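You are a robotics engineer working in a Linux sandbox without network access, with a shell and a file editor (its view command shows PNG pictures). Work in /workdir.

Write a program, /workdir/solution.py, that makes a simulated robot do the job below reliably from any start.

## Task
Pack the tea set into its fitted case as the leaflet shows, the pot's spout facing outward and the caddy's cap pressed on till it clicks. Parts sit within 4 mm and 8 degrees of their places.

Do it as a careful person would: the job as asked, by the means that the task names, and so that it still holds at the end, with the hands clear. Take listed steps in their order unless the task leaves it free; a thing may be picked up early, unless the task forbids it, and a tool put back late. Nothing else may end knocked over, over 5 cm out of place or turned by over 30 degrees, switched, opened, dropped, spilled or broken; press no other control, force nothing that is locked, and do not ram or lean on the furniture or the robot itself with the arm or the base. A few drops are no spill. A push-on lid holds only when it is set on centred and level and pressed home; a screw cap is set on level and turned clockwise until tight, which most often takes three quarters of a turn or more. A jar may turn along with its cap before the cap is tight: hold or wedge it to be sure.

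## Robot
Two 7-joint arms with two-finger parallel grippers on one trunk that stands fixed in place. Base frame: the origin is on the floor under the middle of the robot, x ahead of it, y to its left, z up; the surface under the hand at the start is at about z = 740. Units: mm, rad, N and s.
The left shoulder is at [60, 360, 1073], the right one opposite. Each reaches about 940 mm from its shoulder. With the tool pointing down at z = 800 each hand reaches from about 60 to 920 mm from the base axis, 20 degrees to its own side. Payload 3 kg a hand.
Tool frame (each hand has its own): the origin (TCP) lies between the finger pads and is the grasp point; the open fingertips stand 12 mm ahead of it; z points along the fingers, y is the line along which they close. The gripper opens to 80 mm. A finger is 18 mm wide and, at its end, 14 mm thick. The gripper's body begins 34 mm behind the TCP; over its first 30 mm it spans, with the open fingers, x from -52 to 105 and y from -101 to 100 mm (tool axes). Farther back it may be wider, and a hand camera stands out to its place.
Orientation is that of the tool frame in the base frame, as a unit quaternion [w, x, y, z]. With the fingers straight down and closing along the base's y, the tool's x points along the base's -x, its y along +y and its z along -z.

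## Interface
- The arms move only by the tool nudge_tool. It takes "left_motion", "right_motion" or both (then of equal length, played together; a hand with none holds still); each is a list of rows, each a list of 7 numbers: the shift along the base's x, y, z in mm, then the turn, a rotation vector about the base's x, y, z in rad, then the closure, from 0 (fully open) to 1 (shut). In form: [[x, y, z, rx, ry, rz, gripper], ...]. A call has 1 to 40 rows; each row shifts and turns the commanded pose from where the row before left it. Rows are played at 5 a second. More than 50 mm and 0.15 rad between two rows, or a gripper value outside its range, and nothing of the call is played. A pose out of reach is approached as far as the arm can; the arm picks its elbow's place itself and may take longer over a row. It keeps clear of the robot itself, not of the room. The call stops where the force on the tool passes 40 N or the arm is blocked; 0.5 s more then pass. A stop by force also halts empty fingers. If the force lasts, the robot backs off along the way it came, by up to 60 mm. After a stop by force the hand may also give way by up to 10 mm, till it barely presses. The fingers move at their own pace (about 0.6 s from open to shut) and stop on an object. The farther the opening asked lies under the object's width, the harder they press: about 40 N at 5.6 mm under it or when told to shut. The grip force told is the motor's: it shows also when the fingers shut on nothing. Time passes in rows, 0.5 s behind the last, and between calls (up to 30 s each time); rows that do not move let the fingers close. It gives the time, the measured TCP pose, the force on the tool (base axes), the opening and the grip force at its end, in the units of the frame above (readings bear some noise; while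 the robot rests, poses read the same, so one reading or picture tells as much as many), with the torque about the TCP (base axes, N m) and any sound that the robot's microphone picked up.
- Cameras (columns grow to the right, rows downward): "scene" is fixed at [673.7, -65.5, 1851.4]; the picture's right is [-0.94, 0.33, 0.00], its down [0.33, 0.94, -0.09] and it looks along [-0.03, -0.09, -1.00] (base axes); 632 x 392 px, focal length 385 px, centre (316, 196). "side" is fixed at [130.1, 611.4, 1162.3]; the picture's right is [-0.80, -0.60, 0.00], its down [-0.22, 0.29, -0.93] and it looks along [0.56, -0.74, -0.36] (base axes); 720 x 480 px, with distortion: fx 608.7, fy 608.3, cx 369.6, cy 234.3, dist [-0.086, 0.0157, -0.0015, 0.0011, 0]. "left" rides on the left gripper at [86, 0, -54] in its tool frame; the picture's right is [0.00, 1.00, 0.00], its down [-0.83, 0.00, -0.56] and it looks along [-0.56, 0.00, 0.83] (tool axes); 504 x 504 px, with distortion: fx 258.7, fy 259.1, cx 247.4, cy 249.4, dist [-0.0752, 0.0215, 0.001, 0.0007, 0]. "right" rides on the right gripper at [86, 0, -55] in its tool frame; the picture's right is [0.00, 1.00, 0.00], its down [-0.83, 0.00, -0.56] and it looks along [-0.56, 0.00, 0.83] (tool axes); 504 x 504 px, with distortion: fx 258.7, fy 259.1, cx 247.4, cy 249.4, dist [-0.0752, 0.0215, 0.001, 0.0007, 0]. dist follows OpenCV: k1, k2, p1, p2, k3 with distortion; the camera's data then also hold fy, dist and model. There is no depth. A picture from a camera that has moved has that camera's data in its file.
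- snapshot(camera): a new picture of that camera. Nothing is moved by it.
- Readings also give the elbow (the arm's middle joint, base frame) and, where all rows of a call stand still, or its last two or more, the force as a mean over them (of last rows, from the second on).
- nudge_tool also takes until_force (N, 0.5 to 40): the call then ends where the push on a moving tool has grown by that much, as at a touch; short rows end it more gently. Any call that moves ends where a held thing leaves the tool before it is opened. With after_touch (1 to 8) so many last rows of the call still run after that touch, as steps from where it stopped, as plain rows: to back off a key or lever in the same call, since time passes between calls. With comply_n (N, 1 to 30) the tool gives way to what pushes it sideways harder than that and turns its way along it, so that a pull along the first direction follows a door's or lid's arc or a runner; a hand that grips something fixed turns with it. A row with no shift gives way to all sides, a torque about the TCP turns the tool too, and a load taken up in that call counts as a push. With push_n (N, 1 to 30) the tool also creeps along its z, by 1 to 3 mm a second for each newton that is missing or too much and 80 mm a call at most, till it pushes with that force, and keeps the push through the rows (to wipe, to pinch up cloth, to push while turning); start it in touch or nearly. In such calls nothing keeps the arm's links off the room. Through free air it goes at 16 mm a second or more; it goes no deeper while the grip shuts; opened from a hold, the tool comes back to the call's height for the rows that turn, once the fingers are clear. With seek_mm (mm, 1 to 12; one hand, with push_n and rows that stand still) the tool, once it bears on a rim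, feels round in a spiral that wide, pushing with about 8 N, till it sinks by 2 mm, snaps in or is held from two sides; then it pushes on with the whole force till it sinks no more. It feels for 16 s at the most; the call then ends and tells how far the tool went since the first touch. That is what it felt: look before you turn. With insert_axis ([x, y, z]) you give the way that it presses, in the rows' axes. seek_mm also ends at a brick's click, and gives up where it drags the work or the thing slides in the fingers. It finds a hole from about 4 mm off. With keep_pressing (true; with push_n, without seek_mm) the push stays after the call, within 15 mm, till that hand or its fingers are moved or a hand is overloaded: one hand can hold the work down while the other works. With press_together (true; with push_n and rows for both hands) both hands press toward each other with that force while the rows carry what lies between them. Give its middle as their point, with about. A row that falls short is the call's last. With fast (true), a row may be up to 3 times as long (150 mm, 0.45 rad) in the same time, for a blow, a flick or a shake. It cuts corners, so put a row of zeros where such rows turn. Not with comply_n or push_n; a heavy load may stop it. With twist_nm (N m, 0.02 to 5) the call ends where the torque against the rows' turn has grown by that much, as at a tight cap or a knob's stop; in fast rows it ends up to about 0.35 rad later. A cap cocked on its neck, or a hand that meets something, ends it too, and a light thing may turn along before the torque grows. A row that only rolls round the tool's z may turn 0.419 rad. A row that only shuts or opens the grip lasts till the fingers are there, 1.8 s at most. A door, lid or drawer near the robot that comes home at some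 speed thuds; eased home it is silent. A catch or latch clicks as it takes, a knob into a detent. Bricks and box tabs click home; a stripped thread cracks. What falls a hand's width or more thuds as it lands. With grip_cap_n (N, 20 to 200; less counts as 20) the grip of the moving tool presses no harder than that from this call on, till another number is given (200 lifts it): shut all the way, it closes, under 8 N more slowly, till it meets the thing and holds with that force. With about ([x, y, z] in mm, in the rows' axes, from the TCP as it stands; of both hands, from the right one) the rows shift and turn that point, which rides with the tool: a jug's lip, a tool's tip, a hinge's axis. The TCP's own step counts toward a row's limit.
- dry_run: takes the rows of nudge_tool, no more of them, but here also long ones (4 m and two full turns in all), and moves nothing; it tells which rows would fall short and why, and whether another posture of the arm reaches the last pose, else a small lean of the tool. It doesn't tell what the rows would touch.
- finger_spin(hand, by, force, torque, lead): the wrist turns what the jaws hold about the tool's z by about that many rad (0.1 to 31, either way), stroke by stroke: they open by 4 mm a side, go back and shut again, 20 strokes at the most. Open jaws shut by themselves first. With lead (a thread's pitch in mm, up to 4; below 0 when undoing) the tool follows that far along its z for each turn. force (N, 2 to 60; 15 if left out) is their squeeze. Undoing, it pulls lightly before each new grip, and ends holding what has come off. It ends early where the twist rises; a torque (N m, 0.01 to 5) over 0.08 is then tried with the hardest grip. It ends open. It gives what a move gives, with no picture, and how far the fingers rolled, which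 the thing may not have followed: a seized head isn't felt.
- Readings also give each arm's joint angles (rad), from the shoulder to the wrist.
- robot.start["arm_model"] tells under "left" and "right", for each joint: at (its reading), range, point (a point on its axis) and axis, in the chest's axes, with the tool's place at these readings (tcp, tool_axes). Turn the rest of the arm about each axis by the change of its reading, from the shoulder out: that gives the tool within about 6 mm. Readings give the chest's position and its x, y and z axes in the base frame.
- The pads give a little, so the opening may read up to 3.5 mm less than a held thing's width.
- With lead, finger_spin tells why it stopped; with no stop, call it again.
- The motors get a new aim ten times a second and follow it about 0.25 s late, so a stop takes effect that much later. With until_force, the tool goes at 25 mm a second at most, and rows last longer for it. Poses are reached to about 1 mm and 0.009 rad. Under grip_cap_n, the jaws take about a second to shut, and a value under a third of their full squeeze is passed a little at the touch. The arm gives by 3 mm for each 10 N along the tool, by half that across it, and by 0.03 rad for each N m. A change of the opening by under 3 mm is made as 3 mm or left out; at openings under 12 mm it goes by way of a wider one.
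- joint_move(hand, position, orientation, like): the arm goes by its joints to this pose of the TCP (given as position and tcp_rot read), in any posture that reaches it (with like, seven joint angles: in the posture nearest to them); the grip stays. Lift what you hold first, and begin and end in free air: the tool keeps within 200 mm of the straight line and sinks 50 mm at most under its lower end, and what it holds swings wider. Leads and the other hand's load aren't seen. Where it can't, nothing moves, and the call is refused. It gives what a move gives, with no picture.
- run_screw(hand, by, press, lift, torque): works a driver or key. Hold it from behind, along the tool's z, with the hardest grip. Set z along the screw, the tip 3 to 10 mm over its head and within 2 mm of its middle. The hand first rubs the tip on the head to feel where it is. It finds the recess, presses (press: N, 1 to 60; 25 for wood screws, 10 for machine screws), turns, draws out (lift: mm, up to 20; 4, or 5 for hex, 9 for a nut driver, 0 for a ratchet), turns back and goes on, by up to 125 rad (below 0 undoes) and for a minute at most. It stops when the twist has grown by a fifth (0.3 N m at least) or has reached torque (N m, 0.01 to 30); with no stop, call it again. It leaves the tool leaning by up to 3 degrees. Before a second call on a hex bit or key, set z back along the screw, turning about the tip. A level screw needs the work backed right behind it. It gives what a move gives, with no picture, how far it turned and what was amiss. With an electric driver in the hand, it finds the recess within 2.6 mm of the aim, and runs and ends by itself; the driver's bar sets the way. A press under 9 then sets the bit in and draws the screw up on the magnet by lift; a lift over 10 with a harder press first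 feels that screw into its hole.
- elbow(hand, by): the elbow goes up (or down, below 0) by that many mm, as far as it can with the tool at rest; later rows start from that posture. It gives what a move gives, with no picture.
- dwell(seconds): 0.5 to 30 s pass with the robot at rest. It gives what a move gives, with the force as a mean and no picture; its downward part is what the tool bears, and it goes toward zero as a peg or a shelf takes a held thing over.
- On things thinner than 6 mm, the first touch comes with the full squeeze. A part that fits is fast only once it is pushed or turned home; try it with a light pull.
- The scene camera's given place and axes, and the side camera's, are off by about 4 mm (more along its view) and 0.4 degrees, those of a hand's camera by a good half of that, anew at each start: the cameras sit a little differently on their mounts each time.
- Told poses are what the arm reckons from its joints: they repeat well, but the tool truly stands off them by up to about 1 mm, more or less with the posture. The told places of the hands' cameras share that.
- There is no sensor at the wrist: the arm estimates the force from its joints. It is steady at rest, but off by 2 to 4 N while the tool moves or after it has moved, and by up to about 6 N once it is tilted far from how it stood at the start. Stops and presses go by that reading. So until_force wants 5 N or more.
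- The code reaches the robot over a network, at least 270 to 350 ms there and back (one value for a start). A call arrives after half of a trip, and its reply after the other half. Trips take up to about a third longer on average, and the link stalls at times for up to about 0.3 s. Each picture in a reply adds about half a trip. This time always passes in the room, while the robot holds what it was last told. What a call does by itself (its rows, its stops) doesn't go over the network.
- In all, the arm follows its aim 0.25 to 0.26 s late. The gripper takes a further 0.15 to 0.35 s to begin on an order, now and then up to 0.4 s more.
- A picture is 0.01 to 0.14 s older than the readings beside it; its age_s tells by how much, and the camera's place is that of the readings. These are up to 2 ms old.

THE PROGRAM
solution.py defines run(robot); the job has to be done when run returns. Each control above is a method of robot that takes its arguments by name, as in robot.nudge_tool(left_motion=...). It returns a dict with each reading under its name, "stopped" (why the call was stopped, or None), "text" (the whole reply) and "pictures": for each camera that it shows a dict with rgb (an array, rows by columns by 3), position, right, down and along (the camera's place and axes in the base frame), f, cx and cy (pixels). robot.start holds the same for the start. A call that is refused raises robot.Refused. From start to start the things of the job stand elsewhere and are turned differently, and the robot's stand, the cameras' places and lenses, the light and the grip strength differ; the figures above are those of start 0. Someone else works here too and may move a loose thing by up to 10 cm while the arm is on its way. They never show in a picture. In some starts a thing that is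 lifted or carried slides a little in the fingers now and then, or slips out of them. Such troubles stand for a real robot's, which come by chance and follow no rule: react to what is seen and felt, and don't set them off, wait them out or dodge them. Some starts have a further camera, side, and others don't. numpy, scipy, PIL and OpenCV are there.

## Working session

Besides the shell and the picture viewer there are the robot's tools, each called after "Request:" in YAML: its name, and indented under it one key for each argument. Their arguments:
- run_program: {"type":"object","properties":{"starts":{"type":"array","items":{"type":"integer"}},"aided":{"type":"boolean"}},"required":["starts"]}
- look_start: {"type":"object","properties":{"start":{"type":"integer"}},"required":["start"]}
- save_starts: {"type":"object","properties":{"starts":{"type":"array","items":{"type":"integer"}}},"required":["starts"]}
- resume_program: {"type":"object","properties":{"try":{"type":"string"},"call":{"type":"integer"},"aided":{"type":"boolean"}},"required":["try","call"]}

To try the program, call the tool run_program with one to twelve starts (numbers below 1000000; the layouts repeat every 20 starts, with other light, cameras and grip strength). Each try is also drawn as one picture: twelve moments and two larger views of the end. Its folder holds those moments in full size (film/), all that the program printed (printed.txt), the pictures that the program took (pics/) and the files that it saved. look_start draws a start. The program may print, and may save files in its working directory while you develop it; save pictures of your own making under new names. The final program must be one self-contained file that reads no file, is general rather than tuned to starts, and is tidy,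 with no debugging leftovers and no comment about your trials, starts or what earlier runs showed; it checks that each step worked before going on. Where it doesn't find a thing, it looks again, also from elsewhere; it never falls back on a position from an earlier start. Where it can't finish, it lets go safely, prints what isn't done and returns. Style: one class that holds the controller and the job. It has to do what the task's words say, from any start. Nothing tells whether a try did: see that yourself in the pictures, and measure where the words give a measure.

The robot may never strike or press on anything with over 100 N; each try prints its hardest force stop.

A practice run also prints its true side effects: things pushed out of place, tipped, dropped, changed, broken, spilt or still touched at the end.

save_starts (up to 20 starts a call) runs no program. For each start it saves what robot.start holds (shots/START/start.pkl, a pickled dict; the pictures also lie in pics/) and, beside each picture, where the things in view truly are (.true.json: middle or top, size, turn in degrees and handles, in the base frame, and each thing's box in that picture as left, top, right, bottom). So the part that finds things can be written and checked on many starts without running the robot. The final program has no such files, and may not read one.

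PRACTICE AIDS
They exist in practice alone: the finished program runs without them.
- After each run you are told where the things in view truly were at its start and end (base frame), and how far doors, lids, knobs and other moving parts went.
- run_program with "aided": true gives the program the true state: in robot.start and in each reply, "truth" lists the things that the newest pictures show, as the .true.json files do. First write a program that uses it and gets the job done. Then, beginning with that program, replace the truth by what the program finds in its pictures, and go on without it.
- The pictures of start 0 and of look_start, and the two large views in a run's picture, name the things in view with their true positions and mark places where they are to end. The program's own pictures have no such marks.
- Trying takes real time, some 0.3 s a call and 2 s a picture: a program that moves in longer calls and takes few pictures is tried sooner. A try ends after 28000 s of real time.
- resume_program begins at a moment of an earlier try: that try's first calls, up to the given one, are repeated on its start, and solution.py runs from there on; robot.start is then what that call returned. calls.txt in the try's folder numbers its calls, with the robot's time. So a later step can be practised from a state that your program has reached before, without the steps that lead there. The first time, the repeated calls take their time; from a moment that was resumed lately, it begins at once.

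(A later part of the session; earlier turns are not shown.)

```bash
cd /workdir && cat src/p6*
```

```text
# ---------------------------------------------------------------- the job

# Camera places (offset from the case's top for the left hand, tilt, heading) for the first looks at the case.
CASE_LOOKS = [((-60, 0, 230), 15, 0), ((-150, 0, 170), 40, 0), ((-30, 110, 180), 30, -80), ((-70, -90, 180), 30, 45)]
# Camera offsets (x, y) for the left hand's half of the table, and others for looking again.
SURVEYS = [[(-10, 230), (-10, 430), (-110, 430), (-110, 230), (-210, 230), (-210, 430)],
           [(-260, 80), (-120, 80), (20, 140), (40, 330), (30, 520), (-150, 560), (-160, 330), (-290, 330)]]
LOOKOUTS = [((450, -60, 1140), 0), ((430, -220, 1170), 20), ((380, 60, 1200), 0), ((500, 0, 1200), -20)]
SURVEY_HEIGHT = 235.0
PARKING = np.array([400.0, 440.0, 1080.0])
TOUCH = 7.0
SQUEEZE = 40.0
PRESS_STROKES = (9, 13, 17, 21)
ATTEMPTS = 14


class TeaSetPacker:
    """Moves the two hands, keeps track of where everything is and packs the parts one by one."""

    def __init__(self, robot):
        self.robot, self.reading = robot, robot.start
        self.opening = dict.fromkeys(SIDES, FULL_GAP)
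        self.mount = {hand: inverse(self.tool(hand)) @ camera_pose(robot.start['pictures'][hand]) for hand in SIDES}
        self.mount_error = {hand: pose() for hand in SIDES}
        self.foam = dict.fromkeys(SIDES, USUAL_FOAM)
        self.bench = None
        self.loose, self.lost, self.packed = [], [], {}
        self.load = None
        self.doubts, self.misses = [], []
        self.stock_taken = self.clicked = self.inspection_due = False

    # -- moving

    def tool(self, hand):
        w, x, y, z = self.reading[f'{hand}_tcp_rot']
        return pose(self.reading[f'{hand}_position'], Rotation.from_quat([x, y, z, w]).as_matrix())

    def gap(self, hand):
        return self.reading[f'{hand}_finger_gap']

    def rows(self, hand, poses):
        closure = float(np.clip(1 - self.opening[hand] / FULL_GAP, 0, 1))
        return [[*twist_between(a, b).tolist(), closure] for a, b in zip([self.tool(hand)] + poses, poses)]

    def play(self, hand, poses, **options):
        """Moves the hand through the poses and tells whether it got to the last one unhindered."""
        rows = self.rows(hand, poses)
        for first in range(0, len(rows), 40):
            self.reading = self.robot.nudge_tool(**{f'{hand}_motion': rows[first:first + 40]}, **options)
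            self.clicked |= any(line.startswith('heard') and ('snap' in line or 'click' in line)
                                for line in self.reading['text'].splitlines())
            stopped = self.reading['stopped']
            self.check_load(stopped or '')
            if stopped:
                return False
        miss = twist_between(self.tool(hand), poses[-1])
        return np.linalg.norm(miss[:3]) < 5 and np.linalg.norm(miss[3:]) < 0.04

    def slide(self, hand, target, stride, **options):
        """Moves the hand in a straight line and lets it settle."""
        return self.play(hand, path(hand, self.tool(hand), target, stride) + [target] * 2, **options)

    def feel(self, hand, target, stride=4):
        """Moves the hand slowly in a straight line and tells whether it got there without a touch."""
        return self.slide(hand, target, stride, until_force=TOUCH)

    def lift(self, hand, height, stride=8):
        self.slide(hand, raised(self.tool(hand), height), stride)

    def boxes(self, hand):
        """Boxes round the hand and what it holds."""
        boxes = hand_boxes(*sorted([self.gap(hand), self.opening[hand] or self.gap(hand)]))
        if self.load and self.load.hand == hand:
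            corners = carry(self.load.grip, SHAPES[self.load.kind].corners)
            boxes = np.concatenate([boxes, [[corners.min(0), corners.max(0)]]])
        return boxes

    def travel(self, hand, target):
        """Moves the hand over everything to the target; near the table it comes down by feel."""
        poses = [self.tool(hand)]
        if self.bench:
            stride = 30 if self.load else 45
            poses = route(hand, poses[0], target, self.boxes(hand), self.cloud(), self.bench, stride)
        if target[2, 3] < min(poses[-1][2, 3] - 1, CASE_TOP + 100):
            arrived = self.play(hand, poses + poses[-1:]) and self.feel(hand, target, 5)
        else:
            arrived = self.play(hand, poses + path(hand, poses[-1], target, 30) + [target] * 2)
        if not arrived:
            raise RuntimeError(f'the {hand} hand was held up on its way')

    def reaches(self, hand, targets):
        poses = []
        for target in targets:
            poses += path(hand, (poses or [self.tool(hand)])[-1], target, 120, 0.8)
        return 'fall short' not in self.robot.dry_run(**{f'{hand}_motion': self.rows(hand, poses)})['text']

    def set_fingers(self, hand, opening):
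        self.opening[hand] = opening
        self.play(hand, [self.tool(hand)], grip_cap_n=SQUEEZE)

    def park(self, hand):
        parking = pose(PARKING * [1, SIDES[hand], 1], DOWN)
        if np.linalg.norm(twist_between(self.tool(hand), parking)) > 6:
            self.travel(hand, parking)

    def take_over(self, hand):
        """Gets the other hand out of this one's way."""
        self.park(next(other for other in SIDES if other != hand))

    def nearest_hand(self, point):
        return min(SIDES, key=lambda hand: np.linalg.norm(from_shoulder(hand, point)))

    # -- looking

    def view_of(self, hand, picture):
        camera = camera_pose(picture)
        return make_view(picture, camera @ inverse(self.mount[hand]), camera @ self.mount_error[hand], self.gap(hand),
                         self.foam[hand])

    def picture(self, hand):
        return self.robot.snapshot(camera=hand)['pictures'][hand]

    def look(self, hand):
        return self.view_of(hand, self.picture(hand))

    def pictures_from(self, hand, stations):
        """Pictures from those of the (camera place, tilt, heading) that the hand can reach."""
        self.take_over(hand)
        self.opening[hand] = FULL_GAP
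        for camera, tilt, heading in stations:
            tool = looking(np.array(camera, float), tilt, heading, self.mount[hand])
            clear = not self.bench or clearance(tool, self.boxes(hand), self.cloud()) > 15
            if clear and self.reaches(hand, [tool]):
                self.travel(hand, tool)
                yield self.picture(hand)

    def views_from(self, hand, stations):
        return [self.view_of(hand, picture) for picture in self.pictures_from(hand, stations)]

    def close_views(self, hand, point):
        """Views of a point from near by, from two sides."""
        stations = [(point + turn(Z, heading) @ (-110, 0, 150), 36, heading)
                    for heading in np.array([0, -60, 45, -120, 90]) * SIDES[hand]]
        return [self.view_of(hand, picture) for picture in islice(self.pictures_from(hand, stations), 2)]

    def survey(self, hand, offsets):
        return self.views_from(hand, [(self.bench.case[:3, 3] + (x, y * SIDES[hand], SURVEY_HEIGHT), 23, 0)
                                      for x, y in offsets])

    # -- knowing where things are

    def parts(self, without=None):
        return [part for part in [*self.packed.values(), *self.loose] if part is not without]

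    def cloud(self, without=None):
        return obstacles(self.bench, self.parts(without))

    def blockers(self, without=None):
        return [(SHAPES[part.kind], part.frame) for part in self.parts(without)] + [(CASE, self.bench.case)]

    def missing(self):
        """The kinds of the parts whose places are not known."""
        kinds = [step.kind for step in STEPS]
        for part in self.parts() + ([self.load] if self.load else []):
            kinds.remove(part.kind)
        return kinds

    def find_case(self):
        for picture in self.pictures_from('right', [(camera, 22, heading) for camera, heading in LOOKOUTS]):
            view = self.view_of('right', picture)
            case = spot_case(view)
            if case is not None:
                return case, view
        raise RuntimeError('the case was not found')

    def calibrate_on(self, hand, case, doubt):
        """Learns how the hand's camera sits and how it shows the foam; gives the case's pose and the views."""
        side, self.mount_error[hand] = SIDES[hand], pose()
        pictures = list(self.pictures_from(hand, [(case[:3, 3] + np.array(offset) * [1, side, 1], tilt, heading * side)
                                                  for offset, tilt, heading in CASE_LOOKS]))
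        views = [self.view_of(hand, picture) for picture in pictures]
        case, self.mount_error[hand] = calibrate(views, case, doubt)
        if len(views) < 2 or support(CASE, case, views).edges < 0.55:
            raise RuntimeError(f'the {hand} camera does not show the case clearly')
        tints = [tints_of(view, CASE, case, (), 200)[0] + view.foam for view in views]
        self.foam[hand] = np.median(np.vstack(tints), 0)
        return case, [self.view_of(hand, picture) for picture in pictures]

    def take_stock(self):
        """Finds the case, the tray, the leaflet and the parts."""
        case, lookout = self.find_case()
        views = []
        for hand, doubt in (('right', (100, 100, 1)), ('left', (1, 1, 0.7))):
            case, close = self.calibrate_on(hand, case, doubt)
            self.bench = find_bench(case, close + views + [lookout])
            views += self.survey(hand, SURVEYS[0])
        self.bench = find_bench(case, close + views + [lookout])
        self.search_table(views)
        self.stock_taken = True

    def search_table(self, views, fallen=False):
        spots = spots_round(self.bench, self.bench.tray[:2, 3] - (35, 0), (306, 612))
        self.loose += search(self.missing(), views, spots, self.parts(), self.bench, fallen)

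    def search_near(self, point):
        """Looks round a point for the missing parts, whether they stand or lie on something."""
        top = np.r_[point[:2], CASE_TOP + SURVEY_HEIGHT - 25]
        views = self.views_from(self.nearest_hand(point), [(top + (x, y, 0), tilt, 0) for x, y, tilt in
                                                           ((-150, 0, 28), (-60, 85, 20), (0, 0, 12), (-60, -85, 20))])
        self.track_case(views)
        for fallen, reach in ((False, 162), (True, 126)):
            if views and self.missing():
                spots = spots_round(self.bench, point[:2], (reach, reach))
                found = search(self.missing(), views, spots, self.parts(), self.bench, fallen)
                self.loose += [part for part in found if part.support.score > 0.5 - 0.05 * fallen]

    def find_missing(self):
        """Looks for the parts whose places are not known: where they were last seen, then all over the table."""
        while self.lost:
            part = self.lost.pop()
            if part.kind == STEPS[self.due()].kind and np.linalg.norm((middle_of(part) - self.goal()[:3, 3])[:2]) < 60:
                self.check_place(self.nearest_hand(middle_of(part)), part)
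            if part.kind in self.missing():
                self.search_near(middle_of(part))
        views = []
        for offsets in SURVEYS:
            if self.missing():
                views += [view for hand in SIDES for view in self.survey(hand, offsets)]
                self.track_case(views)
                self.search_table(views)
        for y in (-75, 75):
            if self.missing():
                self.search_near(carry(self.bench.case, (0, y, 0)))
        if self.missing():
            self.search_table(views, fallen=True)

    def track_case(self, views):
        """Brings the case's pose, and with it those of the packed parts, up to date; tells whether it shows."""
        old, blockers = self.bench.case, self.blockers()[:-1]
        if self.load:
            blockers.append((SHAPES[self.load.kind], views[0].tool @ self.load.grip))
        for moved in (False, True):
            if support(CASE, old, views, blockers).seen < 150:
                break
            start = match_case(old, views) if moved else old
            case = fit(CASE, start, views, (5, 5, 0.1, 1e-4, 1e-4, 2.5), (5, 4, 2, 1.5), blockers)
            if support(CASE, case, views, blockers).edges > 0.45:
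                for part in self.packed.values():
                    part.frame = case @ inverse(old) @ part.frame
                self.bench.case = case
                return True
        return False

    def forget(self, part):
        """Notes that a part has to be looked for anew."""
        self.loose = [other for other in self.loose if other is not part]
        self.lost.append(part)
        self.doubts.append(middle_of(part))

    def lose(self, part, trouble):
        """Gives up the present attempt, to look for a part anew."""
        self.forget(part)
        raise RuntimeError(f'the {part.kind} {trouble}')

    def doubt(self, part):
        """Gives up on a part that a view does not show, unless a search has already borne out its place."""
        if all(np.linalg.norm(place - middle_of(part)) > 4 for place in self.doubts):
            self.lose(part, 'is not where it was')

    def study(self, part, views, thoroughly=False):
        """Tells whether the newest view shows a loose part, and if so brings its pose up to date."""
        blockers = self.blockers(part)
        fitted = refine(part.kind, part.frame, views, blockers, self.bench)
        if thoroughly:
            fitted = polish(fitted, views, blockers, self.bench)
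        seen = support(SHAPES[part.kind], fitted.frame, views[-1:], blockers)
        if seen.score + seen.edges > 0.72:
            part.frame = fitted.frame
        return part.frame is fitted.frame

    def check_neighbours(self, part, view):
        for other in self.loose:
            if other is not part and np.linalg.norm(middle_of(other) - middle_of(part)) < 200:
                blockers = self.blockers(other)
                if support(SHAPES[other.kind], other.frame, [view], blockers).seen > 4 * SHAPES[other.kind].radius:
                    seen = refine(other.kind, other.frame, [view], blockers, self.bench).support
                    if seen.score + seen.edges < 0.55:
                        self.doubt(other)

    # -- picking up

    def due(self):
        """The number of the first step that is not done, or None."""
        return next((number for number in range(len(STEPS)) if number not in self.packed), None)

    def goal(self, number=None):
        """Where the part of a step, by default the next, belongs."""
        step = STEPS[self.due() if number is None else number]
        if step.onto is None:
            return self.bench.case @ step.frame
        goal = self.goal(step.onto) @ step.frame
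        goal[:2, 3] = carry(self.packed[step.onto].frame, step.frame[:3, 3])[:2]
        return goal

    def first_in_reach(self, options):
        """The best of the plans that its arm can carry out, or None; picks like those that failed rank lower."""
        def cost(plan):
< truncated lines 308-335 >
...over[:3, 3], turn(Z, heading - np.copysign(70, twist)) @ DOWN)
        if KINDS[plan.part.kind].symmetry == 1 or tilt_of(plan.part.frame) > 3:
            if clearance(aside, self.boxes(hand), self.cloud()) > 15 and self.reaches(hand, [aside, hover]):
                self.travel(hand, aside)
                views.append(self.look(hand))
        self.travel(hand, hover)
        return views + [self.look(hand)]

    def pick_up(self, plan):
        """Looks closely at the plan's part, takes it and gives the plan that was followed."""
        hand, part = plan.hand, plan.part
        views = self.look_over(plan)
        self.check_neighbours(part, views[-1])
        if not self.study(part, views, thoroughly=True):
            self.doubt(part)
        plan = self.choose([part], [hand])
        if not plan:
            raise RuntimeError(f'the {hand} hand has no way to move the {part.kind}')
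        self.opening[hand] = plan.opening
        self.misses.append(plan.pick)
        top = carry(part.frame, SHAPES[part.kind].corners)[:, 2].max()
        self.travel(hand, raised(plan.pick, max(top + 2 * FINGERTIP - plan.pick[2, 3], 30)))
        if not self.study(part, views + [self.look(hand)]):
            self.doubt(part)
        target = part.frame @ plan.grip.tool
        self.feel(hand, raised(target, self.tool(hand)[2, 3] - target[2, 3]))
        if not self.feel(hand, target, 3) and self.tool(hand)[2, 3] > target[2, 3] + 2:
            self.lose(part, 'could not be reached round')
        view = self.look(hand)
        self.study(part, [view])
        grip = inverse(view.tool) @ part.frame
        if np.linalg.norm(carry(grip, plan.grip.tool[:3, 3])) > 5:
            raise RuntimeError(f'the {part.kind} has shifted between the fingers')
        self.set_fingers(hand, 0)
        self.play(hand, [self.tool(hand)] * 2)
        if not -5 < self.gap(hand) - plan.grip.width < 2.5:
            self.set_fingers(hand, plan.opening)
            self.lose(part, 'was not gripped')
        self.loose, self.misses = [other for other in self.loose if other is not part], []
        self.load = Record(kind=part.kind, hand=hand, grip=squared(grip, plan.grip.tool), gap=self.gap(hand))
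        self.lift(hand, 24)
        return plan

    def held_part(self):
        return Record(kind=self.load.kind, frame=self.tool(self.load.hand) @ self.load.grip)

    def check_load(self, stopped):
        """Gives up the present attempt if the part has left the fingers."""
        load = self.load
        if load and ('left the tool' in stopped or self.gap(load.hand) < 0.6 * load.gap):
            part, self.load = self.held_part(), None
            self.lift(load.hand, 40)
            self.lose(part, 'slipped out of the fingers')

    def track_load(self, view):
        """Brings the held part's pose in the hand up to date; tells whether the view shows it."""
        load, shape = self.load, SHAPES[self.load.kind]

        def fitted(twist, spread):
            start = view.tool @ twisted(pose(), twist) @ load.grip
            frame = fit(shape, start, [view], spread, (7, 5, 3, 2, 1.5, 1.5), axes=view.tool[:3, :3])
            return support(shape, frame, [view]).edges, frame

        score, frame = fitted(np.zeros(6), (1.5, 0.3, 0.4, 0.2, 0.4, 1))
        for x, z, pitch in product((0, -5, 5), (0, 5), (0, -0.2, 0.2)):
            other = fitted(np.array([x, 0, z, 0, pitch, 0]), (5, 0.5, 4, 1, 8, 3))
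            if other[0] > score + 0.06:
                score, frame = other
            if score > GOOD_SUPPORT:
                break
        if score > 0.3:
            load.grip = inverse(view.tool) @ frame
        return score > 0.3

    # -- putting down

    def tool_for(self, goal):
        """The tool pose nearest to the present one that brings the held part to the goal."""
        tools = [each @ inverse(self.load.grip) for each in spins(self.load.kind, goal, ROUND)]
        present = self.tool(self.load.hand)
        return max(tools, key=lambda tool: np.sum(tool[:3, :3] * present[:3, :3]))

    def let_go(self, play):
        """Opens the fingers a little and lifts the hand off the part, which it gives."""
        part, hand, self.load = self.held_part(), self.load.hand, None
        self.loose.append(part)
        self.set_fingers(hand, min(max(self.gap(hand) + play, 13), FULL_GAP))
        self.play(hand, [self.tool(hand)])
        self.feel(hand, raised(self.tool(hand), 32), 5)
        return part

    def set_down(self, plan):
        """Stands the held part on a free spot."""
        hand = plan.hand
        self.travel(hand, raised(plan.place, 25))
        seen = self.track_load(self.look(hand))
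        target = self.tool_for(plan.goal)
        self.feel(hand, raised(target, 10))
        self.feel(hand, raised(target, -1.5), 1.5)
        part = self.let_go(12)
        if not seen or tilt_of(part.frame) > 4:
            self.forget(part)

    def free_the_hands(self):
        """Stands a part that is still held on a free spot."""
        if self.load:
            hand = self.load.hand
            self.lift(hand, max(CASE_TOP + 70 - self.tool(hand)[2, 3], 1))
            grip = Record(tool=inverse(self.load.grip), width=self.load.gap)
            held = Record(hand=hand, pick=self.tool(hand), cost=0, grip=grip)
            plan = self.first_in_reach(set_down_plans([held], self.held_part(), self.goal(), self.cloud(), self.bench))
            if not plan:
                raise RuntimeError(f'there is no free spot for the {self.load.kind}')
            self.set_down(plan)

    def line_up(self, height):
        """Brings the held part to a height over its place, by sight; gives the tool pose that seats it."""
        hand = self.load.hand
        for _ in range(5):
            view = self.look(hand)
            if not self.track_load(view):
                raise RuntimeError(f'the {self.load.kind} does not sit in the fingers as it should')
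            if not self.track_case([view]):
                raise RuntimeError('the case is not where it was')
            seat = self.tool_for(self.goal())
            error = twist_between(view.tool, raised(seat, height))
            if np.linalg.norm(error[:2]) < 0.7 and abs(error[2]) < 3 and np.linalg.norm(error[3:]) < 0.015:
                break
            if np.linalg.norm(error[:2]) > 12:
                self.travel(hand, raised(seat, height + 10))
            else:
                self.feel(hand, raised(seat, height), 3)
        return seat

    def insert(self, plan):
        """Lowers the held part into its place and lets go of it."""
        hand, step = plan.hand, STEPS[self.due()]
        self.travel(hand, raised(plan.place, step.depth + 14))
        for shift in ((0, 0), (0, 0), (1, 0), (-1, 0), (0, 1), (0, -1)):
            seat = pose((*shift, 0)) @ self.line_up(step.depth + 4)
            drop, cost = letting_go(seat, self.load.gap + 1, self.cloud(), self.bench, 8)
            if cost == np.inf:
                raise RuntimeError(f'the {step.kind} has slid too far to be put in')
            self.feel(hand, raised(seat, step.depth + 1.5), 1.5)
            self.feel(hand, raised(seat, drop - 0.5), 2)
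            left = self.tool(hand)[2, 3] - seat[2, 3]
            if left < drop + 2.5 or step.kind == 'cap' and left < step.depth - 4:
                break
            self.slide(hand, raised(seat, step.depth + 4), 6)
        else:
            raise RuntimeError(f'the {step.kind} does not go into its place')
        if step.kind == 'cap':
            self.press(hand)
            self.feel(hand, raised(seat, -0.5), 2)
        return self.let_go(RELEASE)

    def press(self, hand):
        """Presses straight down from a touch in brief strokes, each deeper than the last, till the cap clicks."""
        self.clicked, touch = False, self.tool(hand)
        for depth in PRESS_STROKES:
            low, high = raised(touch, -depth), raised(touch, 2)
            stroke = path(hand, self.tool(hand), low, 5) + [low] + path(hand, low, high, 12) + [high]
            if not self.play(hand, stroke) or self.clicked:
                break

    def press_with_fingertips(self, hand, cap):
        """Presses on the middle of a cap that lies on the caddy."""
        top = carry(cap.frame, 2 * SHAPES['cap'].middle)
        touching = pose(top + FINGERTIP * Z, turn(Z, heading_of(hand, self.tool(hand))[0]) @ DOWN)
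        self.set_fingers(hand, 16)
        self.travel(hand, raised(touching, 14))
        self.feel(hand, raised(touching, -6), 1.5)
        self.press(hand)
        self.lift(hand, 60, 12)

    # -- checking

    def in_place(self, number, part, views):
        """Fits a part to views of a step's place; tells whether they show it there and how well it sits."""
        shape, blockers = SHAPES[part.kind], self.blockers(part)
        goal = max(spins(part.kind, self.goal(number), ROUND), key=lambda each: np.sum(each * part.frame))
        starts = [each for each in lookalikes(part.kind, goal) if tilt_of(each) < 90]
        frames = [fit(shape, start, views, (2, 2, 2, 2, 2, 4), (5, 4, 3, 2, 1.5, 1.5), blockers) for start in starts]
        fits = [(support(shape, frame, views, blockers, 0.92 if k else 1.0), frame) for k, frame in enumerate(frames)]
        seen, frame = max(fits, key=lambda each: each[0].score)
        error = twist_between(goal @ pose(shape.middle * Z), frame @ pose(shape.middle * Z))
        twins = [other for other in self.parts(part) if other.kind == part.kind]
        shown = seen.edges > 0.35 and all(np.linalg.norm(other.frame[:3, 3] - frame[:3, 3]) > 4 for other in twins)
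        centred = np.linalg.norm(error[:2]) < 3.2 and np.degrees(np.linalg.norm(error[3:])) < 7
        return Record(frame=frame, seen=seen, shown=shown, centred=centred,
                      right=centred and np.linalg.norm(error[:3]) < 3.5)

    def accept(self, hand, part):
        """Counts a part that was let go as packed if it is seen to sit in its place."""
        self.opening[hand] = FULL_GAP
        self.lift(hand, 45, 15)
        views = [self.look(hand)]
        if KINDS[part.kind].symmetry == 1:
            views += self.close_views(hand, middle_of(part))
        self.track_case(views)
        verdict = self.in_place(self.due(), part, views)
        if not verdict.shown:
            self.lose(part, 'is not seen in its place')
        self.finish_step(hand, part, verdict)

    def check_place(self, hand, part):
        """Looks whether a part that was lost near its place has come to lie in it."""
        views = self.close_views(hand, carry(self.goal(), SHAPES[part.kind].middle))
        self.track_case(views)
        verdict = self.in_place(self.due(), part, views)
        if verdict.shown and verdict.seen.score > 0.4:
            self.loose.append(part)
            self.finish_step(hand, part, verdict)

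    def finish_step(self, hand, part, verdict):
        part.frame, done = verdict.frame, verdict.right
        if part.kind == 'cap':
            if verdict.centred and not self.clicked:
                self.press_with_fingertips(hand, part)
            done = self.clicked
        if not done:
            raise RuntimeError(f'the {part.kind} does not sit right')
        self.loose = [other for other in self.loose if other is not part]
        self.packed[self.due()] = part
        self.inspection_due |= part.kind == 'cap' or self.due() is None

    def inspect(self):
        """Looks whether the packed parts that lie uppermost still sit right; those that don't are due again."""
        halves = [carry(self.bench.case, (0, y, 10)) for y in (-70, 70)]
        views = [view for point in halves for view in self.close_views(self.nearest_hand(point), point)]
        if not self.track_case(views):
            raise RuntimeError('the case is not where it was')
        places = {number: self.goal(number)[:2, 3] for number in self.packed}
        for number, place in places.items():
            part = self.packed[number]
            covered = any(later > number and np.linalg.norm(other - place) < 10 for later, other in places.items())
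            if not covered and part.kind != 'cap':
                verdict = self.in_place(number, part, [views[k] for k in best_views(views, middle_of(part), 3)])
                if not (verdict.shown and verdict.right):
                    print(f'The {part.kind} no longer sits right.')
                    self.lost.append(self.packed.pop(number))
        self.inspection_due = False

    # -- the job

    def pack_next(self):
        """Moves a part for the next step of the leaflet, or first one that lies on the case."""
        parts = ([part for part in self.loose if depth_in_case(self.bench, [middle_of(part)])[0] > -10]
                 or [part for part in self.loose if part.kind == STEPS[self.due()].kind])
        if not parts:
            raise RuntimeError(f'the {STEPS[self.due()].kind} was not found')
        plan = self.choose(parts)
        if not plan:
            self.lose(parts[0], 'can not be moved from where it seems to lie')
        plan = self.pick_up(plan)
        if plan.direct:
            self.accept(plan.hand, self.insert(plan))
        else:
            self.set_down(plan)

    def advance(self):
        """Does whatever has to come next."""
        if not self.stock_taken:
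            self.take_stock()
        self.free_the_hands()
        if self.inspection_due:
            self.inspect()
        if self.due() is not None and (self.lost or STEPS[self.due()].kind in self.missing()):
            self.find_missing()
        if self.due() is not None and not self.inspection_due:
            self.pack_next()

    def put_down_here(self):
        """Lowers a part that is still held till it touches something, and lets go of it."""
        if self.load:
            hand, lowest = self.load.hand, carry(self.held_part().frame, SHAPES[self.load.kind].corners)[:, 2].min()
            self.feel(hand, raised(self.tool(hand), TABLE_HEIGHT - lowest), 3)
            self.let_go(12)

    def attempt(self, action, *arguments):
        try:
            action(*arguments)
        except (RuntimeError, self.robot.Refused) as trouble:
            print(f'Setback: {trouble}.')

    def run(self):
        most, attempts = 0, 0
        while (self.due() is not None or self.inspection_due) and attempts < ATTEMPTS:
            self.attempt(self.advance)
            attempts = 0 if len(self.packed) > most else attempts + 1
            most = max(most, len(self.packed))
        self.attempt(self.free_the_hands)
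        self.attempt(self.put_down_here)
        for hand in SIDES:
            self.attempt(self.park, hand)
        left = [step.kind for number, step in enumerate(STEPS) if number not in self.packed]
        if left:
            print(f'Not packed: {", ".join(left)}.')
        else:
            print('The tea set is packed' + (', but the last look at it failed.' if self.inspection_due else '.'))


def run(robot):
    TeaSetPacker(robot).run()
```

```bash
cd /workdir && sed -n 303,340p src/p6.py; cat src/dev.py
```

```text
        return goal

    def first_in_reach(self, options):
        """The best of the plans that its arm can carry out, or None; picks like those that failed rank lower."""
        def cost(plan):
            return plan.cost + 1.5 * sum(np.sum(plan.pick[:3, :3] * miss[:3, :3]) > 2.96 for miss in self.misses)

        options = sorted(options, key=cost)
        for rank in sorted({int(1.3 ** power) - 1 for power in range(30)}):
            if rank < len(options):
                plan = options[rank]
                self.take_over(plan.hand)
                if self.reaches(plan.hand, [raised(plan.pick, 90), plan.pick, raised(plan.pick, 90),
                                            raised(plan.place, 80), plan.place]):
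                    return plan
        return None

    def choose(self, parts, hands=tuple(SIDES)):
        """The best plan for any of the parts, or None."""
        due = [part for part in parts if part.kind == STEPS[self.due()].kind]
        for planner, candidates in ((direct_plans, due), (relay_plans, parts)):
            plan = self.first_in_reach(plan for part in candidates
                                       for plan in planner(part, self.goal(), hands, self.cloud(part), self.bench))
            if plan:
                return plan
        return None

    def look_over(self, plan):
        """Views of the plan's part from above; one that has a front and a back is seen from two sides."""
        hand, hover, views = plan.hand, raised(plan.pick, 100), []
        self.opening[hand] = FULL_GAP
        heading, twist = heading_of(hand, hover)
        aside = pose(hover[:3, 3], turn(Z, heading - np.copysign(70, twist)) @ DOWN)
        if KINDS[plan.part.kind].symmetry == 1 or tilt_of(plan.part.frame) > 3:
            if clearance(aside, self.boxes(hand), self.cloud()) > 15 and self.reaches(hand, [aside, hover]):
                self.travel(hand, aside)
                views.append(self.look(hand))
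        self.travel(hand, hover)


# ==== dev only
import pickle, time, traceback, builtins, sys
np.set_printoptions(precision=1, suppress=True, linewidth=200)
LOG = open('log.txt', 'w'); SHOTS = []; STATE = Record(me=None, truth=None, calls=0)
def note(*a): builtins.print('%6.1f' % (STATE.me.reading['time_s'] if STATE.me else 0), *a, file=LOG, flush=True)
def print(*a):
    note('PRINT', *a)
    if 'packed' in a[0]: builtins.print(*a)
def tw(t): return t * [1, 1, 1, 57.3, 57.3, 57.3]
def pf(f): return '%s t%.1f y%.0f' % (f[:3, 3], tilt_of(f), np.degrees(np.arctan2(f[1, 0], f[0, 0])))
class Spy:
    def __init__(s, r): s.r = r; s.start = r.start; s.Refused = r.Refused
    def __getattr__(s, name):
        def call(**k):
            out = getattr(s.r, name)(**k); STATE.calls += 1
            if out.get('truth'): STATE.truth = out['truth']
            if name == 'dry_run' and 'short' in out['text']: note('   dry', out['text'][:150])
            if name in ('nudge_tool', 'dwell'):
                h = 'left' if 'left_motion' in k else 'right'
                extra = [l for l in out['text'].split('\n') if l and not l.startswith(('left_', 'right_', 'chest', 'time_s', 'truth')) and 'joints allow' not in l and 'stops so far' not in l]
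                if out['stopped'] or extra: note('   stop', STATE.calls, h, out['stopped'], out[h + '_position'], out[h + '_wrist_force'], 'gap', out[h + '_finger_gap'], [e[:160] for e in extra if str(out['stopped'])[:20] not in e])
            return out
        return call
def truth_of(kind, frame):
    if not STATE.truth: return ''
    m = carry(frame, SHAPES[kind].middle * Z); T = [t for t in STATE.truth if t['name'].endswith(kind)]
    if not T: return ''
    t = min(T, key=lambda t: np.linalg.norm(m - t['centre'])); return '| truth d%s t%s y%s' % (m - t['centre'], t['tilt'], t['yaw'])
def wrap(name, after=None, before=None):
    f = getattr(TeaSetPacker, name)
    def g(self, *a, **k):
        STATE.me = self
        if before: before(self, *a)
        r = f(self, *a, **k)
        if after: after(self, r, *a)
        return r
    setattr(TeaSetPacker, name, g)
def keep(self, v, hand, pic):
    SHOTS.append(dict(pic={**pic, 'rgb': cv2.imencode('.png', pic['rgb'])[1]}, tool=v.tool, camera=v.camera, gap=self.gap(hand), foam=v.foam, t=self.reading['time_s'], hand=hand, call=STATE.calls,
        parts=[(p.kind, p.frame) for p in self.parts()], load=self.load and (self.load.kind, self.load.grip), bench=self.bench and dict(vars(self.bench)), packed=len(self.packed), truth=STATE.truth))
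    v.n = len(SHOTS) - 1
wrap('view_of', keep)
wrap('search_table', lambda s, r, v: note('found', ' '.join('%s%.2f' % (p.kind[:3], p.support.score) for p in s.loose if hasattr(p, 'support')), 'missing', s.missing()))
wrap('search_near', lambda s, r, p: note('  near', p, '#%d' % (len(SHOTS) - 1), s.missing()))
wrap('press', lambda s, r, h: note('  pressed', s.clicked, s.reading[h + '_wrist_force']))
wrap('find_missing', lambda s, r: note('refound', [(p.kind, pf(p.frame), round(float(p.support.score), 2), truth_of(p.kind, p.frame)) for p in s.loose[-1:] if hasattr(p, 'support')], s.missing()))
wrap('choose', lambda s, p, *a: p and note('plan', len(s.packed), p.part.kind, p.hand, 'direct' if p.direct else 'RELAY %s' % p.goal[:3, 3], 'c%.1f' % p.cost, 'lean %.0f %.0f' % (angle_between(p.pick[:3, 2], -Z), angle_between(p.place[:3, 2], -Z)), 'tilt %.0f %.0f' % (tilt_of(p.part.frame), tilt_of(p.goal)), 'w%.0f' % p.grip.width, 'open %.0f' % p.opening, 'head %.0f %.0f' % (heading_of(p.hand, p.pick)[0], heading_of(p.hand, p.place)[0]), 'call', STATE.calls))
wrap('set_fingers', lambda s, r, h, o: o == 0 and note('  gap', s.gap(h)))
wrap('study', lambda s, r, p, v: note('  study #%d' % v[-1].n, r, pf(p.frame), 's%(score).2f e%(edges).2f' % vars(support(SHAPES[p.kind], p.frame, v[-1:], s.blockers(p))), truth_of(p.kind, p.frame)))
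def b_load(s, v): STATE.grip = s.load.grip
wrap('track_load', lambda s, r, v: note('  load #%d' % v.n, tw(twist_between(STATE.grip, s.load.grip)), 'e%.2f' % support(SHAPES[s.load.kind], v.tool @ s.load.grip, [v]).edges, 'gap', s.gap(s.load.hand), 'err', tw(twist_between(v.tool, s.tool_for(s.goal())))), b_load)
def b_case(s, v): STATE.case = s.bench.case
wrap('track_case', lambda s, r, v: note('  case #%d' % v[0].n, r, tw(twist_between(STATE.case, s.bench.case))), b_case)
wrap('let_go', None, lambda s, p: note('  release', tw(twist_between(s.tool_for(s.goal()), s.tool(s.load.hand))), s.reading[s.load.hand + '_wrist_force'], 'call', STATE.calls))
wrap('in_place', lambda s, r, n, p, v: note('  inplace #%d' % v[0].n, n, r.shown, r.right, 'e%.2f c%.2f s%.2f mm%.0f' % (r.seen.edges, r.seen.colour, r.seen.score, r.seen.seen), pf(inverse(s.bench.case) @ r.frame)))
wrap('finish_step', lambda s, r, h, p, v: note('PACKED', len(s.packed), p.kind, pf(inverse(s.bench.case) @ p.frame), truth_of(p.kind, p.frame), 'cpu %.0f' % time.process_time()))
STATES = {}
class Enough(Exception): pass
def b_advance(s):
    if len(STATES) >= STOP: raise Enough
    STATES[STATE.calls] = pickle.dumps({k: v for k, v in vars(s).items() if k not in ('robot', 'reading')}); note('-- attempt at call', STATE.calls)
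wrap('advance', None, b_advance)
_travel = TeaSetPacker.travel
def stress_travel(self, hand, target):
    key = self.due()
    if self.load and STRESS and key not in STATE.stressed and np.linalg.norm((target - self.tool(hand))[:2, 3]) > 60:
        STATE.stressed.add(key)
        if STATE.rng.random() < STRESS and self.load.kind in STRESS_KINDS:
            poses = route(hand, self.tool(hand), target, self.boxes(hand), self.cloud(), self.bench, 30)
            rows = self.rows(hand, poses)[-40:] if len(poses) <= 40 else None
            if rows:
                k = max(int(len(rows) * STATE.rng.uniform(0.3, 1.0)) - 2, 1)
                for r in rows[k:]: r[6] = float(1 - min(self.gap(hand) + 12, 80) / 80)
                self.reading = self.robot.nudge_tool(**{hand + '_motion': rows[:k + 4] + [[0] * 6 + [rows[-1][6]]] * 2})
                note('DROP', self.load.kind, self.tool(hand)[:3, 3], 'row', k, 'of', len(rows), 'case', carry(inverse(self.bench.case), self.tool(hand)[:3, 3]))
                self.check_load('left the tool')
    return _travel(self, hand, target)
TeaSetPacker.travel = stress_travel
def run(robot):
    STATE.stressed = set(); STATE.rng = np.random.default_rng(int(abs(robot.start['left_position'][0]) * 10))
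    try:
        if robot.start['time_s'] > 1:
            me = TeaSetPacker.__new__(TeaSetPacker); me.robot, me.reading = Spy(robot), robot.start
            vars(me).update(dict(doubts=[], misses=[]), **pickle.loads(RESUME)); STATE.calls = RESUME_CALL; STATE.stressed.add(me.due())
        else:
            me = TeaSetPacker(Spy(robot))
        me.run()
    except Enough:
        pass
    except BaseException:
        note(traceback.format_exc()); raise
    finally:
        pickle.dump(SHOTS, open('shots.pkl', 'wb')); pickle.dump(STATES, open('states.pkl', 'wb'))
```

```bash
cd /workdir && cat src/p4.py
```

```text
# ---------------------------------------------------------------- finding things

# Tints, less the foam's tint in the same camera: mean and spread.
PAINTS = {'foam': [(0, 0, 0), (0.14, 0.14, 0.6)], 'paper': [(-0.82, 0.02, 1.2), (0.1, 0.12, 0.4)],
          'clay': [(-0.4, -0.12, 0.1), (0.07, 0.08, 0.55)], 'green': [(-1.02, -0.05, 0.3), (0.09, 0.1, 0.8)],
          'glaze': [(-0.84, 0.01, 0.7), (0.08, 0.08, 0.6)], 'blue': [(-1.2, 0.65, -0.3), (0.3, 0.25, 0.7)],
          'brass': [(-0.55, -0.65, 0.2), (0.12, 0.3, 0.8)], 'steel': [(-0.74, 0, 0.3), (0.1, 0.16, 0.7)],
          'bamboo': [(-0.59, -0.38, 0.65), (0.08, 0.11, 0.45)], 'cane': [(-0.52, -0.42, 0.7), (0.08, 0.12, 0.4)],
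          'cleft': [(-0.33, -0.9, -0.3), (0.17, 0.25, 0.7)],
          'bristle': [(-0.66, -0.07, 0), (0.09, 0.12, 0.5)], 'shade': [(-0.7, -0.1, -0.3), (0.5, 0.5, 1.0)]}
USUAL_FOAM = np.array([0.9, -0.2, 3.85])
EDGE_DIRECTIONS = 8
TILE = 36.0
LEAN = 20
LEAST_SUPPORT, GOOD_SUPPORT = 0.4, 0.62


def tint(rgb):
    """log(red / green), log(blue / green) and log(brightness)."""
    return np.log(rgb + 4) @ np.array([[1, 0, 1 / 3], [-1, -1, 1 / 3], [0, 1, 1 / 3]], np.float32)


def likeness(tints, paint):
    mean, spread = np.array(PAINTS[paint], np.float32)
    return 1 / (1 + (np.sum(((tints - mean) / spread) ** 2, -1) / 4) ** 2)


def facing_skin(shape, eye, count):
    """Numbers of up to count surface samples that face the eye (in the shape's frame)."""
    numbers = np.flatnonzero(np.sum(unit(eye - shape.skin) * shape.normals, 1) > 0.35)
    numbers = numbers[np.linspace(0, len(numbers) - 1, min(count, len(numbers))).astype(int)]
    return numbers[~hidden(shape, eye, shape.skin[numbers])]


def tints_of(view, shape, frame, blockers, count):
    """The tints that the view shows at surface samples of the shape, and the paints of these."""
    numbers = facing_skin(shape, carry(inverse(frame), view.camera[:3, 3]), count)
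    numbers = numbers[in_sight(view, carry(frame, shape.skin[numbers]), blockers)]
    return tint(look_up(view.rgb, project(view, carry(frame, shape.skin[numbers])))) - view.foam, shape.paints[numbers]


def support(shape, frame, views, blockers=(), odds=1.0):
    """How well the views bear out a shape at a pose: shares of matching edges and colour, mm of edge seen."""
    seen, matched, colours = 1e-6, 0.0, []
    for view in views:
        numbers, weights = edges_in_sight(view, shape, frame, blockers)
        if len(numbers):
            offsets, strengths, slopes = match_edges(view, carry(frame, shape.points[numbers]),
                                                     shape.tangents[numbers] @ frame[:3, :3].T, 1.5)
            slack = 0.6 + 0.4 * np.linalg.norm(slopes, axis=1)
            matched += weights @ (sureness(strengths) * np.exp(-0.5 * (offsets / slack) ** 2))
            seen += weights.sum()
            tints, paints = tints_of(view, shape, frame, blockers, 60)
            colours += [likeness(tints[paints == paint], paint) for paint in set(paints)]
    colour = np.concatenate(colours).mean() if colours else 0.0
    return Record(edges=matched / seen, colour=colour, seen=seen,
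                  score=odds * matched / (seen + 15) * min(1, 0.15 + 1.15 * colour))


def best_plate(shape, paint, frames, views):
    """The frame at which the plate covers its paint in the views and has none of it round its border."""
    border = subdivide(shape.corners, np.roll(shape.corners, -1, 0), 20.0)[0]
    inside = shape.skin[np.random.default_rng(0).choice(len(shape.skin), 150)]
    points = np.vstack([border * 0.95, inside, border * 1.1])
    signs = np.r_[np.ones(len(border) + len(inside)), -np.ones(len(border)) * 2]
    frames = np.array(frames)
    world = points @ frames[:, :3, :3].transpose(0, 2, 1) + frames[:, None, :3, 3]
    scores = sum(look_up((likeness(tint(view.rgb) - view.foam, paint) - 0.3) * view.free, project(view, world)) @ signs
                 for view in views)
    return frames[np.argmax(scores)]


def match_case(case, views):
    """The pose within about 100 mm and 35 degrees of the given one at which the case covers the views' foam."""
    for shifts, yaws in ((np.arange(-96, 97, 12), np.arange(-32, 33, 8)), (np.arange(-12, 13, 3), np.arange(-8, 9, 2))):
        frames = [case @ pose((x, y, 0), turn(Z, yaw)) for x, y, yaw in product(shifts, shifts, yaws)]
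        case = best_plate(CASE, 'foam', frames, views)
    return case


def spot_case(view):
    """The case's rough pose, or None where the view does not show it."""
    points = np.array(list(product(np.arange(250, 1000, 5), np.arange(-600, 600, 5), [CASE_TOP])))
    foam = look_up(likeness(tint(view.rgb) - view.foam, 'foam') * view.free, project(view, points)) > 0.5
    if foam.sum() < 500:
        return None
    case = match_case(pose(np.median(points[foam], 0)), [view])
    case = fit(CASE, case, [view], (20, 20, 1, 1e-4, 1e-4, 5), (6, 6, 4, 3, 2, 2))
    return case if support(CASE, align_case(case, view), [view]).edges > 0.45 else None


def find_bench(case, views):
    """The case with the tray under it and the leaflet behind it."""
    tray = fit(TRAY, case @ pose((6.5, 0, -CASE_HEIGHT)), views, (20, 20, 0.001, 1e-4, 1e-4, 3), (10, 8, 6, 4, 2, 2),
               [(CASE, case)])
    slope = pose(rotation=turn(Y, -LEAFLET_SLOPE)) @ pose(LEAFLET_OUTLINE[0, 0] * X)
    feet = [case @ pose((x, y, -CASE_HEIGHT - TRAY_THICKNESS), turn(Z, yaw))
            for x, y, yaw in product(range(130, 260, 10), range(-180, 181, 15), range(-12, 13, 4))]
    leaflet = best_plate(LEAFLET, 'paper', [foot @ slope for foot in feet], views)
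    return Record(case=case, tray=tray, leaflet=fit(LEAFLET, leaflet, views, (10, 10, 3, 1, 1, 4), (10, 8, 6, 4, 2, 2)))


def standing(kind, rotation):
    """The pose in which a part so turned touches a level surface with its middle over the origin."""
    shape = SHAPES[kind]
    return pose([*-(rotation @ shape.middle)[:2], -(shape.corners @ rotation[2]).min()], rotation)


@cache
def likely_poses(kind, fallen):
    """Groups of poses over the origin: those in which the part rests or, if it has fallen, any at all."""
    if fallen:
        turns, lifts = Rotation.random(2400, 0).as_matrix(), np.linspace(-28, 40, 2400)
        return np.split(np.array([raised(standing(kind, each), lift) for each, lift in zip(turns, lifts)]), 6)
    symmetry, groups = KINDS[kind].symmetry, []
    for tilt in KINDS[kind].rests + ((LEAN,) if symmetry == ROUND else ()):
        yaws = np.arange(0, 360 / (symmetry if tilt % 180 == 0 else 1), 600 / SHAPES[kind].radius)
        groups.append(np.array([standing(kind, turn(Z, yaw) @ turn(X, tilt)) for yaw in yaws]))
    return groups


@cache
def template(kind, direction):
    """Edge samples, their tangents, surface samples and their paints' numbers as seen from a direction."""
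    shape = SHAPES[kind]
    eye = shape.middle + 270 * unit(np.array(direction, float))
    numbers, weights = outline(shape, eye)
    numbers = numbers[np.searchsorted(np.cumsum(weights), (np.arange(40) + 0.5) / 40 * weights.sum())]
    skin = facing_skin(shape, eye, 60)
    skin = skin[np.linspace(0, len(skin) - 1, 16).astype(int)]
    return (np.vstack([shape.points[numbers], shape.skin[skin]]), shape.tangents[numbers],
            [list(PAINTS).index(paint) for paint in shape.paints[skin]])


def evidence(view, plain):
    """Maps (0 to 255) of how well each pixel bears out an edge of each direction, and then each paint."""
    normals = ring(1, 2 * EDGE_DIRECTIONS)[:EDGE_DIRECTIONS].astype(np.float32)
    ceiling = np.where(cv2.erode(plain, np.ones((3, 3))), 1, 0.3).astype(np.float32)
    edges = [cv2.dilate(sureness(contrast(view.tensor, normal) / 1.5), np.ones((3, 3))) for normal in normals]
    edges = [np.minimum(cv2.GaussianBlur(edge, (0, 0), 1.2), ceiling) for edge in edges]
    tints = tint(cv2.blur(view.rgb, (3, 3))) - view.foam
    return (255 * np.where(view.free, edges + [likeness(tints, paint) for paint in PAINTS], 0.3)).astype(np.uint8)


def match_templates(view, maps, kind, frames, steps):
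    """Scores of a kind of part in one view, for each of the frames shifted by each of the steps."""
    eyes = np.einsum('ni,nij->nj', view.camera[:3, 3] - frames[:, :3, 3], frames[:, :3, :3]) - SHAPES[kind].middle
    points, tangents, paints = map(np.array, zip(*[template(kind, tuple(direction))
                                                   for direction in np.rint(5 * unit(eyes)).astype(int).tolist()]))
    points, tangents = (vectors @ frames[:, :3, :3].transpose(0, 2, 1) for vectors in (points, tangents))
    points += frames[:, None, :3, 3]
    pixels = project(view, points)
    along = project(view, points[:, :40] + tangents) - pixels[:, :40]
    directions = np.rint(np.arctan2(along[..., 0], -along[..., 1]) / np.pi * EDGE_DIRECTIONS).astype(int)
    layers = np.hstack([directions % EDGE_DIRECTIONS, EDGE_DIRECTIONS + paints])
    middle = points.mean((0, 1))
    shifts = np.rint(project(view, middle + steps) - project(view, middle)).astype(int) @ [1, maps.shape[2]]
    pixels = np.rint(pixels).astype(int)
    places = np.ravel_multi_index((layers, pixels[..., 1], pixels[..., 0]), maps.shape, mode='clip')
    values = maps.take(places[..., None] + shifts, mode='clip')
    return values[:, :40].mean(1) / 255 * (0.2 + 0.8 * values[:, 40:].mean(1) / 255)


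def proposals(views, plain, kinds, spots, bench, fallen):
    """Roughly placed parts that rest near the spots; edges count where the views in plain are free."""
    maps = [evidence(view, other.free) for view, other in zip(views, plain)]
    pixels = [project(view, spots + 15 * Z) for view in views]
    chosen = [best_views(views, spot + 15 * Z, 3) for spot in spots]
    grid = np.array(list(product(*[np.arange(1.5 - TILE / 2, TILE / 2, 3)] * 2, [0])))

    def peaks(layers, blur, window):
        """For each view, the strongest patch of the layers near each spot."""
        return np.array([look_up(cv2.dilate(cv2.blur(each[layers].max(0), (blur, blur)), np.ones((window, window))), at)
                         for each, at in zip(maps, pixels)]) / 255

    busy = peaks(slice(EDGE_DIRECTIONS), 31, 31)
    for kind in kinds:
        paints = set(SHAPES[kind].paints) - {'shade'}
        coloured = peaks([EDGE_DIRECTIONS + list(PAINTS).index(paint) for paint in paints], 9, 55)
        for number, (spot, seeing) in enumerate(zip(spots, chosen)):
            if seeing and busy[seeing, number].mean() > 0.3 and coloured[seeing, number].mean() > 0.45:
                steps = grid + (ground(bench, spot + grid) - spot[2])[:, None] * Z
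                for group in likely_poses(kind, fallen):
                    frames = pose(spot) @ group
                    scores = np.mean([match_templates(views[k], maps[k], kind, frames, steps) for k in seeing], 0)
                    frame, step = np.unravel_index(np.argmax(scores), scores.shape)
                    yield Record(kind=kind, frame=pose(steps[step]) @ frames[frame], score=scores[frame, step])


def middle_of(part):
    return carry(part.frame, SHAPES[part.kind].middle)


def tilt_of(frame):
    return angle_between(frame[:3, 2], Z)


def best_views(views, point, count):
    """Numbers of the views that show the point best."""
    offsets = [np.linalg.norm(project(view, point) - view.centre) for view in views]
    costs = [np.linalg.norm(view.camera[:3, 3] - point) * (1 + (off / 300) ** 2) for view, off in zip(views, offsets)]
    return [k for k in np.argsort(costs) if look_up(views[k].free, project(views[k], point))][:count]


def floor(bench, points):
    """Height of the table or the tray under the points."""
    return bench.tray[2, 3] - TRAY_THICKNESS * (depth_in(TRAY_OUTLINE, carry(inverse(bench.tray), points)) < 0)


def depth_in_case(bench, points):
    return depth_in(CASE_OUTLINE, carry(inverse(bench.case), points))


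def ground(bench, points):
    """Height of the table, the tray or the case under the points."""
    return np.where(depth_in_case(bench, points) > 0, bench.case[2, 3], floor(bench, points))


def spots_round(bench, centre, reach):
    """Points on the bench, a tile apart, within a reach (along x and y) of a centre and clear of the leaflet."""
    lines = [middle + np.arange(-half, half + 1, TILE) for middle, half in zip(centre, reach)]
    spots = np.array(list(product(*lines, [0])))
    spots[:, 2] = ground(bench, spots)
    on_leaflet = carry(inverse(bench.leaflet), spots)
    return spots[(on_leaflet[:, 2] > 10) | (np.abs(on_leaflet[:, 1]) > LEAFLET_OUTLINE[0, 1] + 20)]


def tipped_to(frame, tilt, centre):
    """The frame turned the shortest way about its point centre till its z stands at the tilt."""
    rotation = turn(unit(np.cross(frame[:3, 2], Z)), tilt_of(frame) - tilt) @ frame[:3, :3]
    return pose(carry(frame, centre) - rotation @ centre, rotation)


def rested(kind, frame, bench):
    """The nearest pose in which the part lies still on a level surface."""
    shape = SHAPES[kind]
    frame = tipped_to(frame, min(np.abs(KINDS[kind].rests), key=lambda tilt: abs(tilt - tilt_of(frame))), shape.middle)
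    corners = carry(frame, shape.corners)
    return pose(Z * (ground(bench, carry(frame, [shape.middle]))[0] - corners[:, 2].min())) @ frame


def refine(kind, frame, views, blockers, bench, reaches=(5, 4, 3, 2, 1.5, 1.5)):
    """A part fitted to the views from a rough pose: lying still, unless it clearly leans on something."""
    shape = SHAPES[kind]
    still = fit(shape, rested(kind, frame, bench), views, (10, 10, 0.6, 0.1, 0.1, 15), reaches, blockers)
    leaning = fit(shape, frame, views, (10, 10, 5, 10, 10, 15), reaches, blockers)
    corners = carry(leaning, shape.corners)
    afloat = abs(np.min(corners[:, 2] - ground(bench, corners))) > 4 and depth_in_case(bench, corners).max() < 0
    fits = [Record(kind=kind, frame=each, still=each is still, support=support(shape, each, views, blockers, odds))
            for each, odds in ((still, 1.0), (leaning, 0.7 if afloat else 0.9))]
    return max(fits, key=lambda part: part.support.score)


def lookalikes(kind, frame):
    """The pose itself and the turned or upended ones in which the part looks much the same."""
    centre = pose(SHAPES[kind].middle * Z)
    return [frame @ centre @ pose(rotation=turn(Z, yaw) @ turn(X, roll)) @ inverse(centre)
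            for yaw, roll in [(0, 0), *KINDS[kind].lookalikes]]


def polish(part, views, blockers, bench):
    """The best fit near a part's pose; several views also decide between the poses that look alike."""
    def best(frames):
        fits = [refine(part.kind, frame, views, blockers, bench, (4, 3, 2, 1.5)) for frame in frames]
        return max(fits + [part], key=lambda each: each.support.score * (1 + 0.06 * each.frame[2, 2]))

    spread = np.r_[4, 4, 2, np.full(3, 4 / SHAPES[part.kind].radius)]
    jolts = np.random.default_rng(0).normal(0, spread, (3, 5, 6))
    for stage in range(4):
        if stage % 3 == 0 and len(views) > 1:
            part = best(lookalikes(part.kind, part.frame))
        if stage % 3 == 0 and part.kind in ('tongs', 'brush'):
            part = best([part.frame @ pose(shift * X) for shift in (-24, -16, -8, 8, 16, 24)])
        if part.support.score > GOOD_SUPPORT or stage == 3:
            return part
        part = best([twisted(part.frame, jolt) for jolt in jolts[stage]])


def overlaps(part, others):
    """Whether much of the part's surface touches or enters one of the others."""
    shape = SHAPES[part.kind]
    points = carry(part.frame, shape.skin[::len(shape.skin) // 60])
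    for other in others:
        if np.linalg.norm(middle_of(other) - middle_of(part)) < shape.radius + SHAPES[other.kind].radius:
            gaps = SHAPES[other.kind].tree.query(carry(inverse(other.frame), points), distance_upper_bound=6)[0]
            if np.mean(gaps < 6) > 0.25:
                return True
    return False


def without_bench(view, bench):
    """The view less the long edges of the tray, the case and the leaflet, which could pass for a part's."""
    free = view.free.copy()
    for frame, border, z in [(bench.tray, TRAY_OUTLINE, 0), (bench.tray, TRAY_OUTLINE, -TRAY_THICKNESS),
                             (bench.case, CASE_OUTLINE, 0), (bench.case, CASE_OUTLINE, -CASE_HEIGHT),
                             (bench.case, FOAM_OUTLINE, 0), (bench.leaflet, LEAFLET_OUTLINE, 0)]:
        corners = carry(frame, np.c_[border, np.full(len(border), z)])
        points = subdivide(corners, np.roll(corners, -1, 0), 10.0)[0]
        cv2.polylines(free, [np.rint(project(view, points)).astype(np.int32)], True, 0, 3)
    return Record(**{**vars(view), 'free': free})


def search(wanted, views, spots, known, bench, fallen=False):
    """Parts of the wanted kinds (a list with one entry for each part) that lie near the spots."""
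    masked = [without_bench(view, bench) for view in views]
    rough = list(proposals(views, masked, set(wanted), spots, bench, fallen))
    blockers = [(CASE, bench.case)] + [(SHAPES[part.kind], part.frame) for part in known]
    found, doubtful = [], []

    def looks_at(part):
        return [masked[k] for k in best_views(views, middle_of(part), 4)]

    def room_for(part):
        return (wanted.count(part.kind) > sum(other.kind == part.kind for other in found)
                and abs(depth_in_case(bench, [middle_of(part)])[0]) > 8 and not overlaps(part, known + found))

    def consider(part):
        part = polish(part, looks_at(part), blockers, bench)
        if part.support.score > LEAST_SUPPORT and room_for(part):
            found.append(part)
            blockers.append((SHAPES[part.kind], part.frame))

    for kind in KINDS:
        tried = []
        for part in sorted((each for each in rough if each.kind == kind), key=lambda each: -each.score)[:300]:
            repeats = sum(np.linalg.norm(place - middle_of(part)) < 25 for place in tried)
            if part.score > 0.25 and len(tried) < 10 + 4 * wanted.count(kind) and repeats < 4 and room_for(part):
                tried.append(middle_of(part))
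                part = refine(kind, part.frame, looks_at(part), blockers, bench)
                if part.support.score > GOOD_SUPPORT:
                    consider(part)
                else:
                    doubtful.append(part)
    for part in sorted(doubtful, key=lambda each: -each.support.score):
        if part.support.score > 0.25 and room_for(part):
            consider(part)
    return found
```

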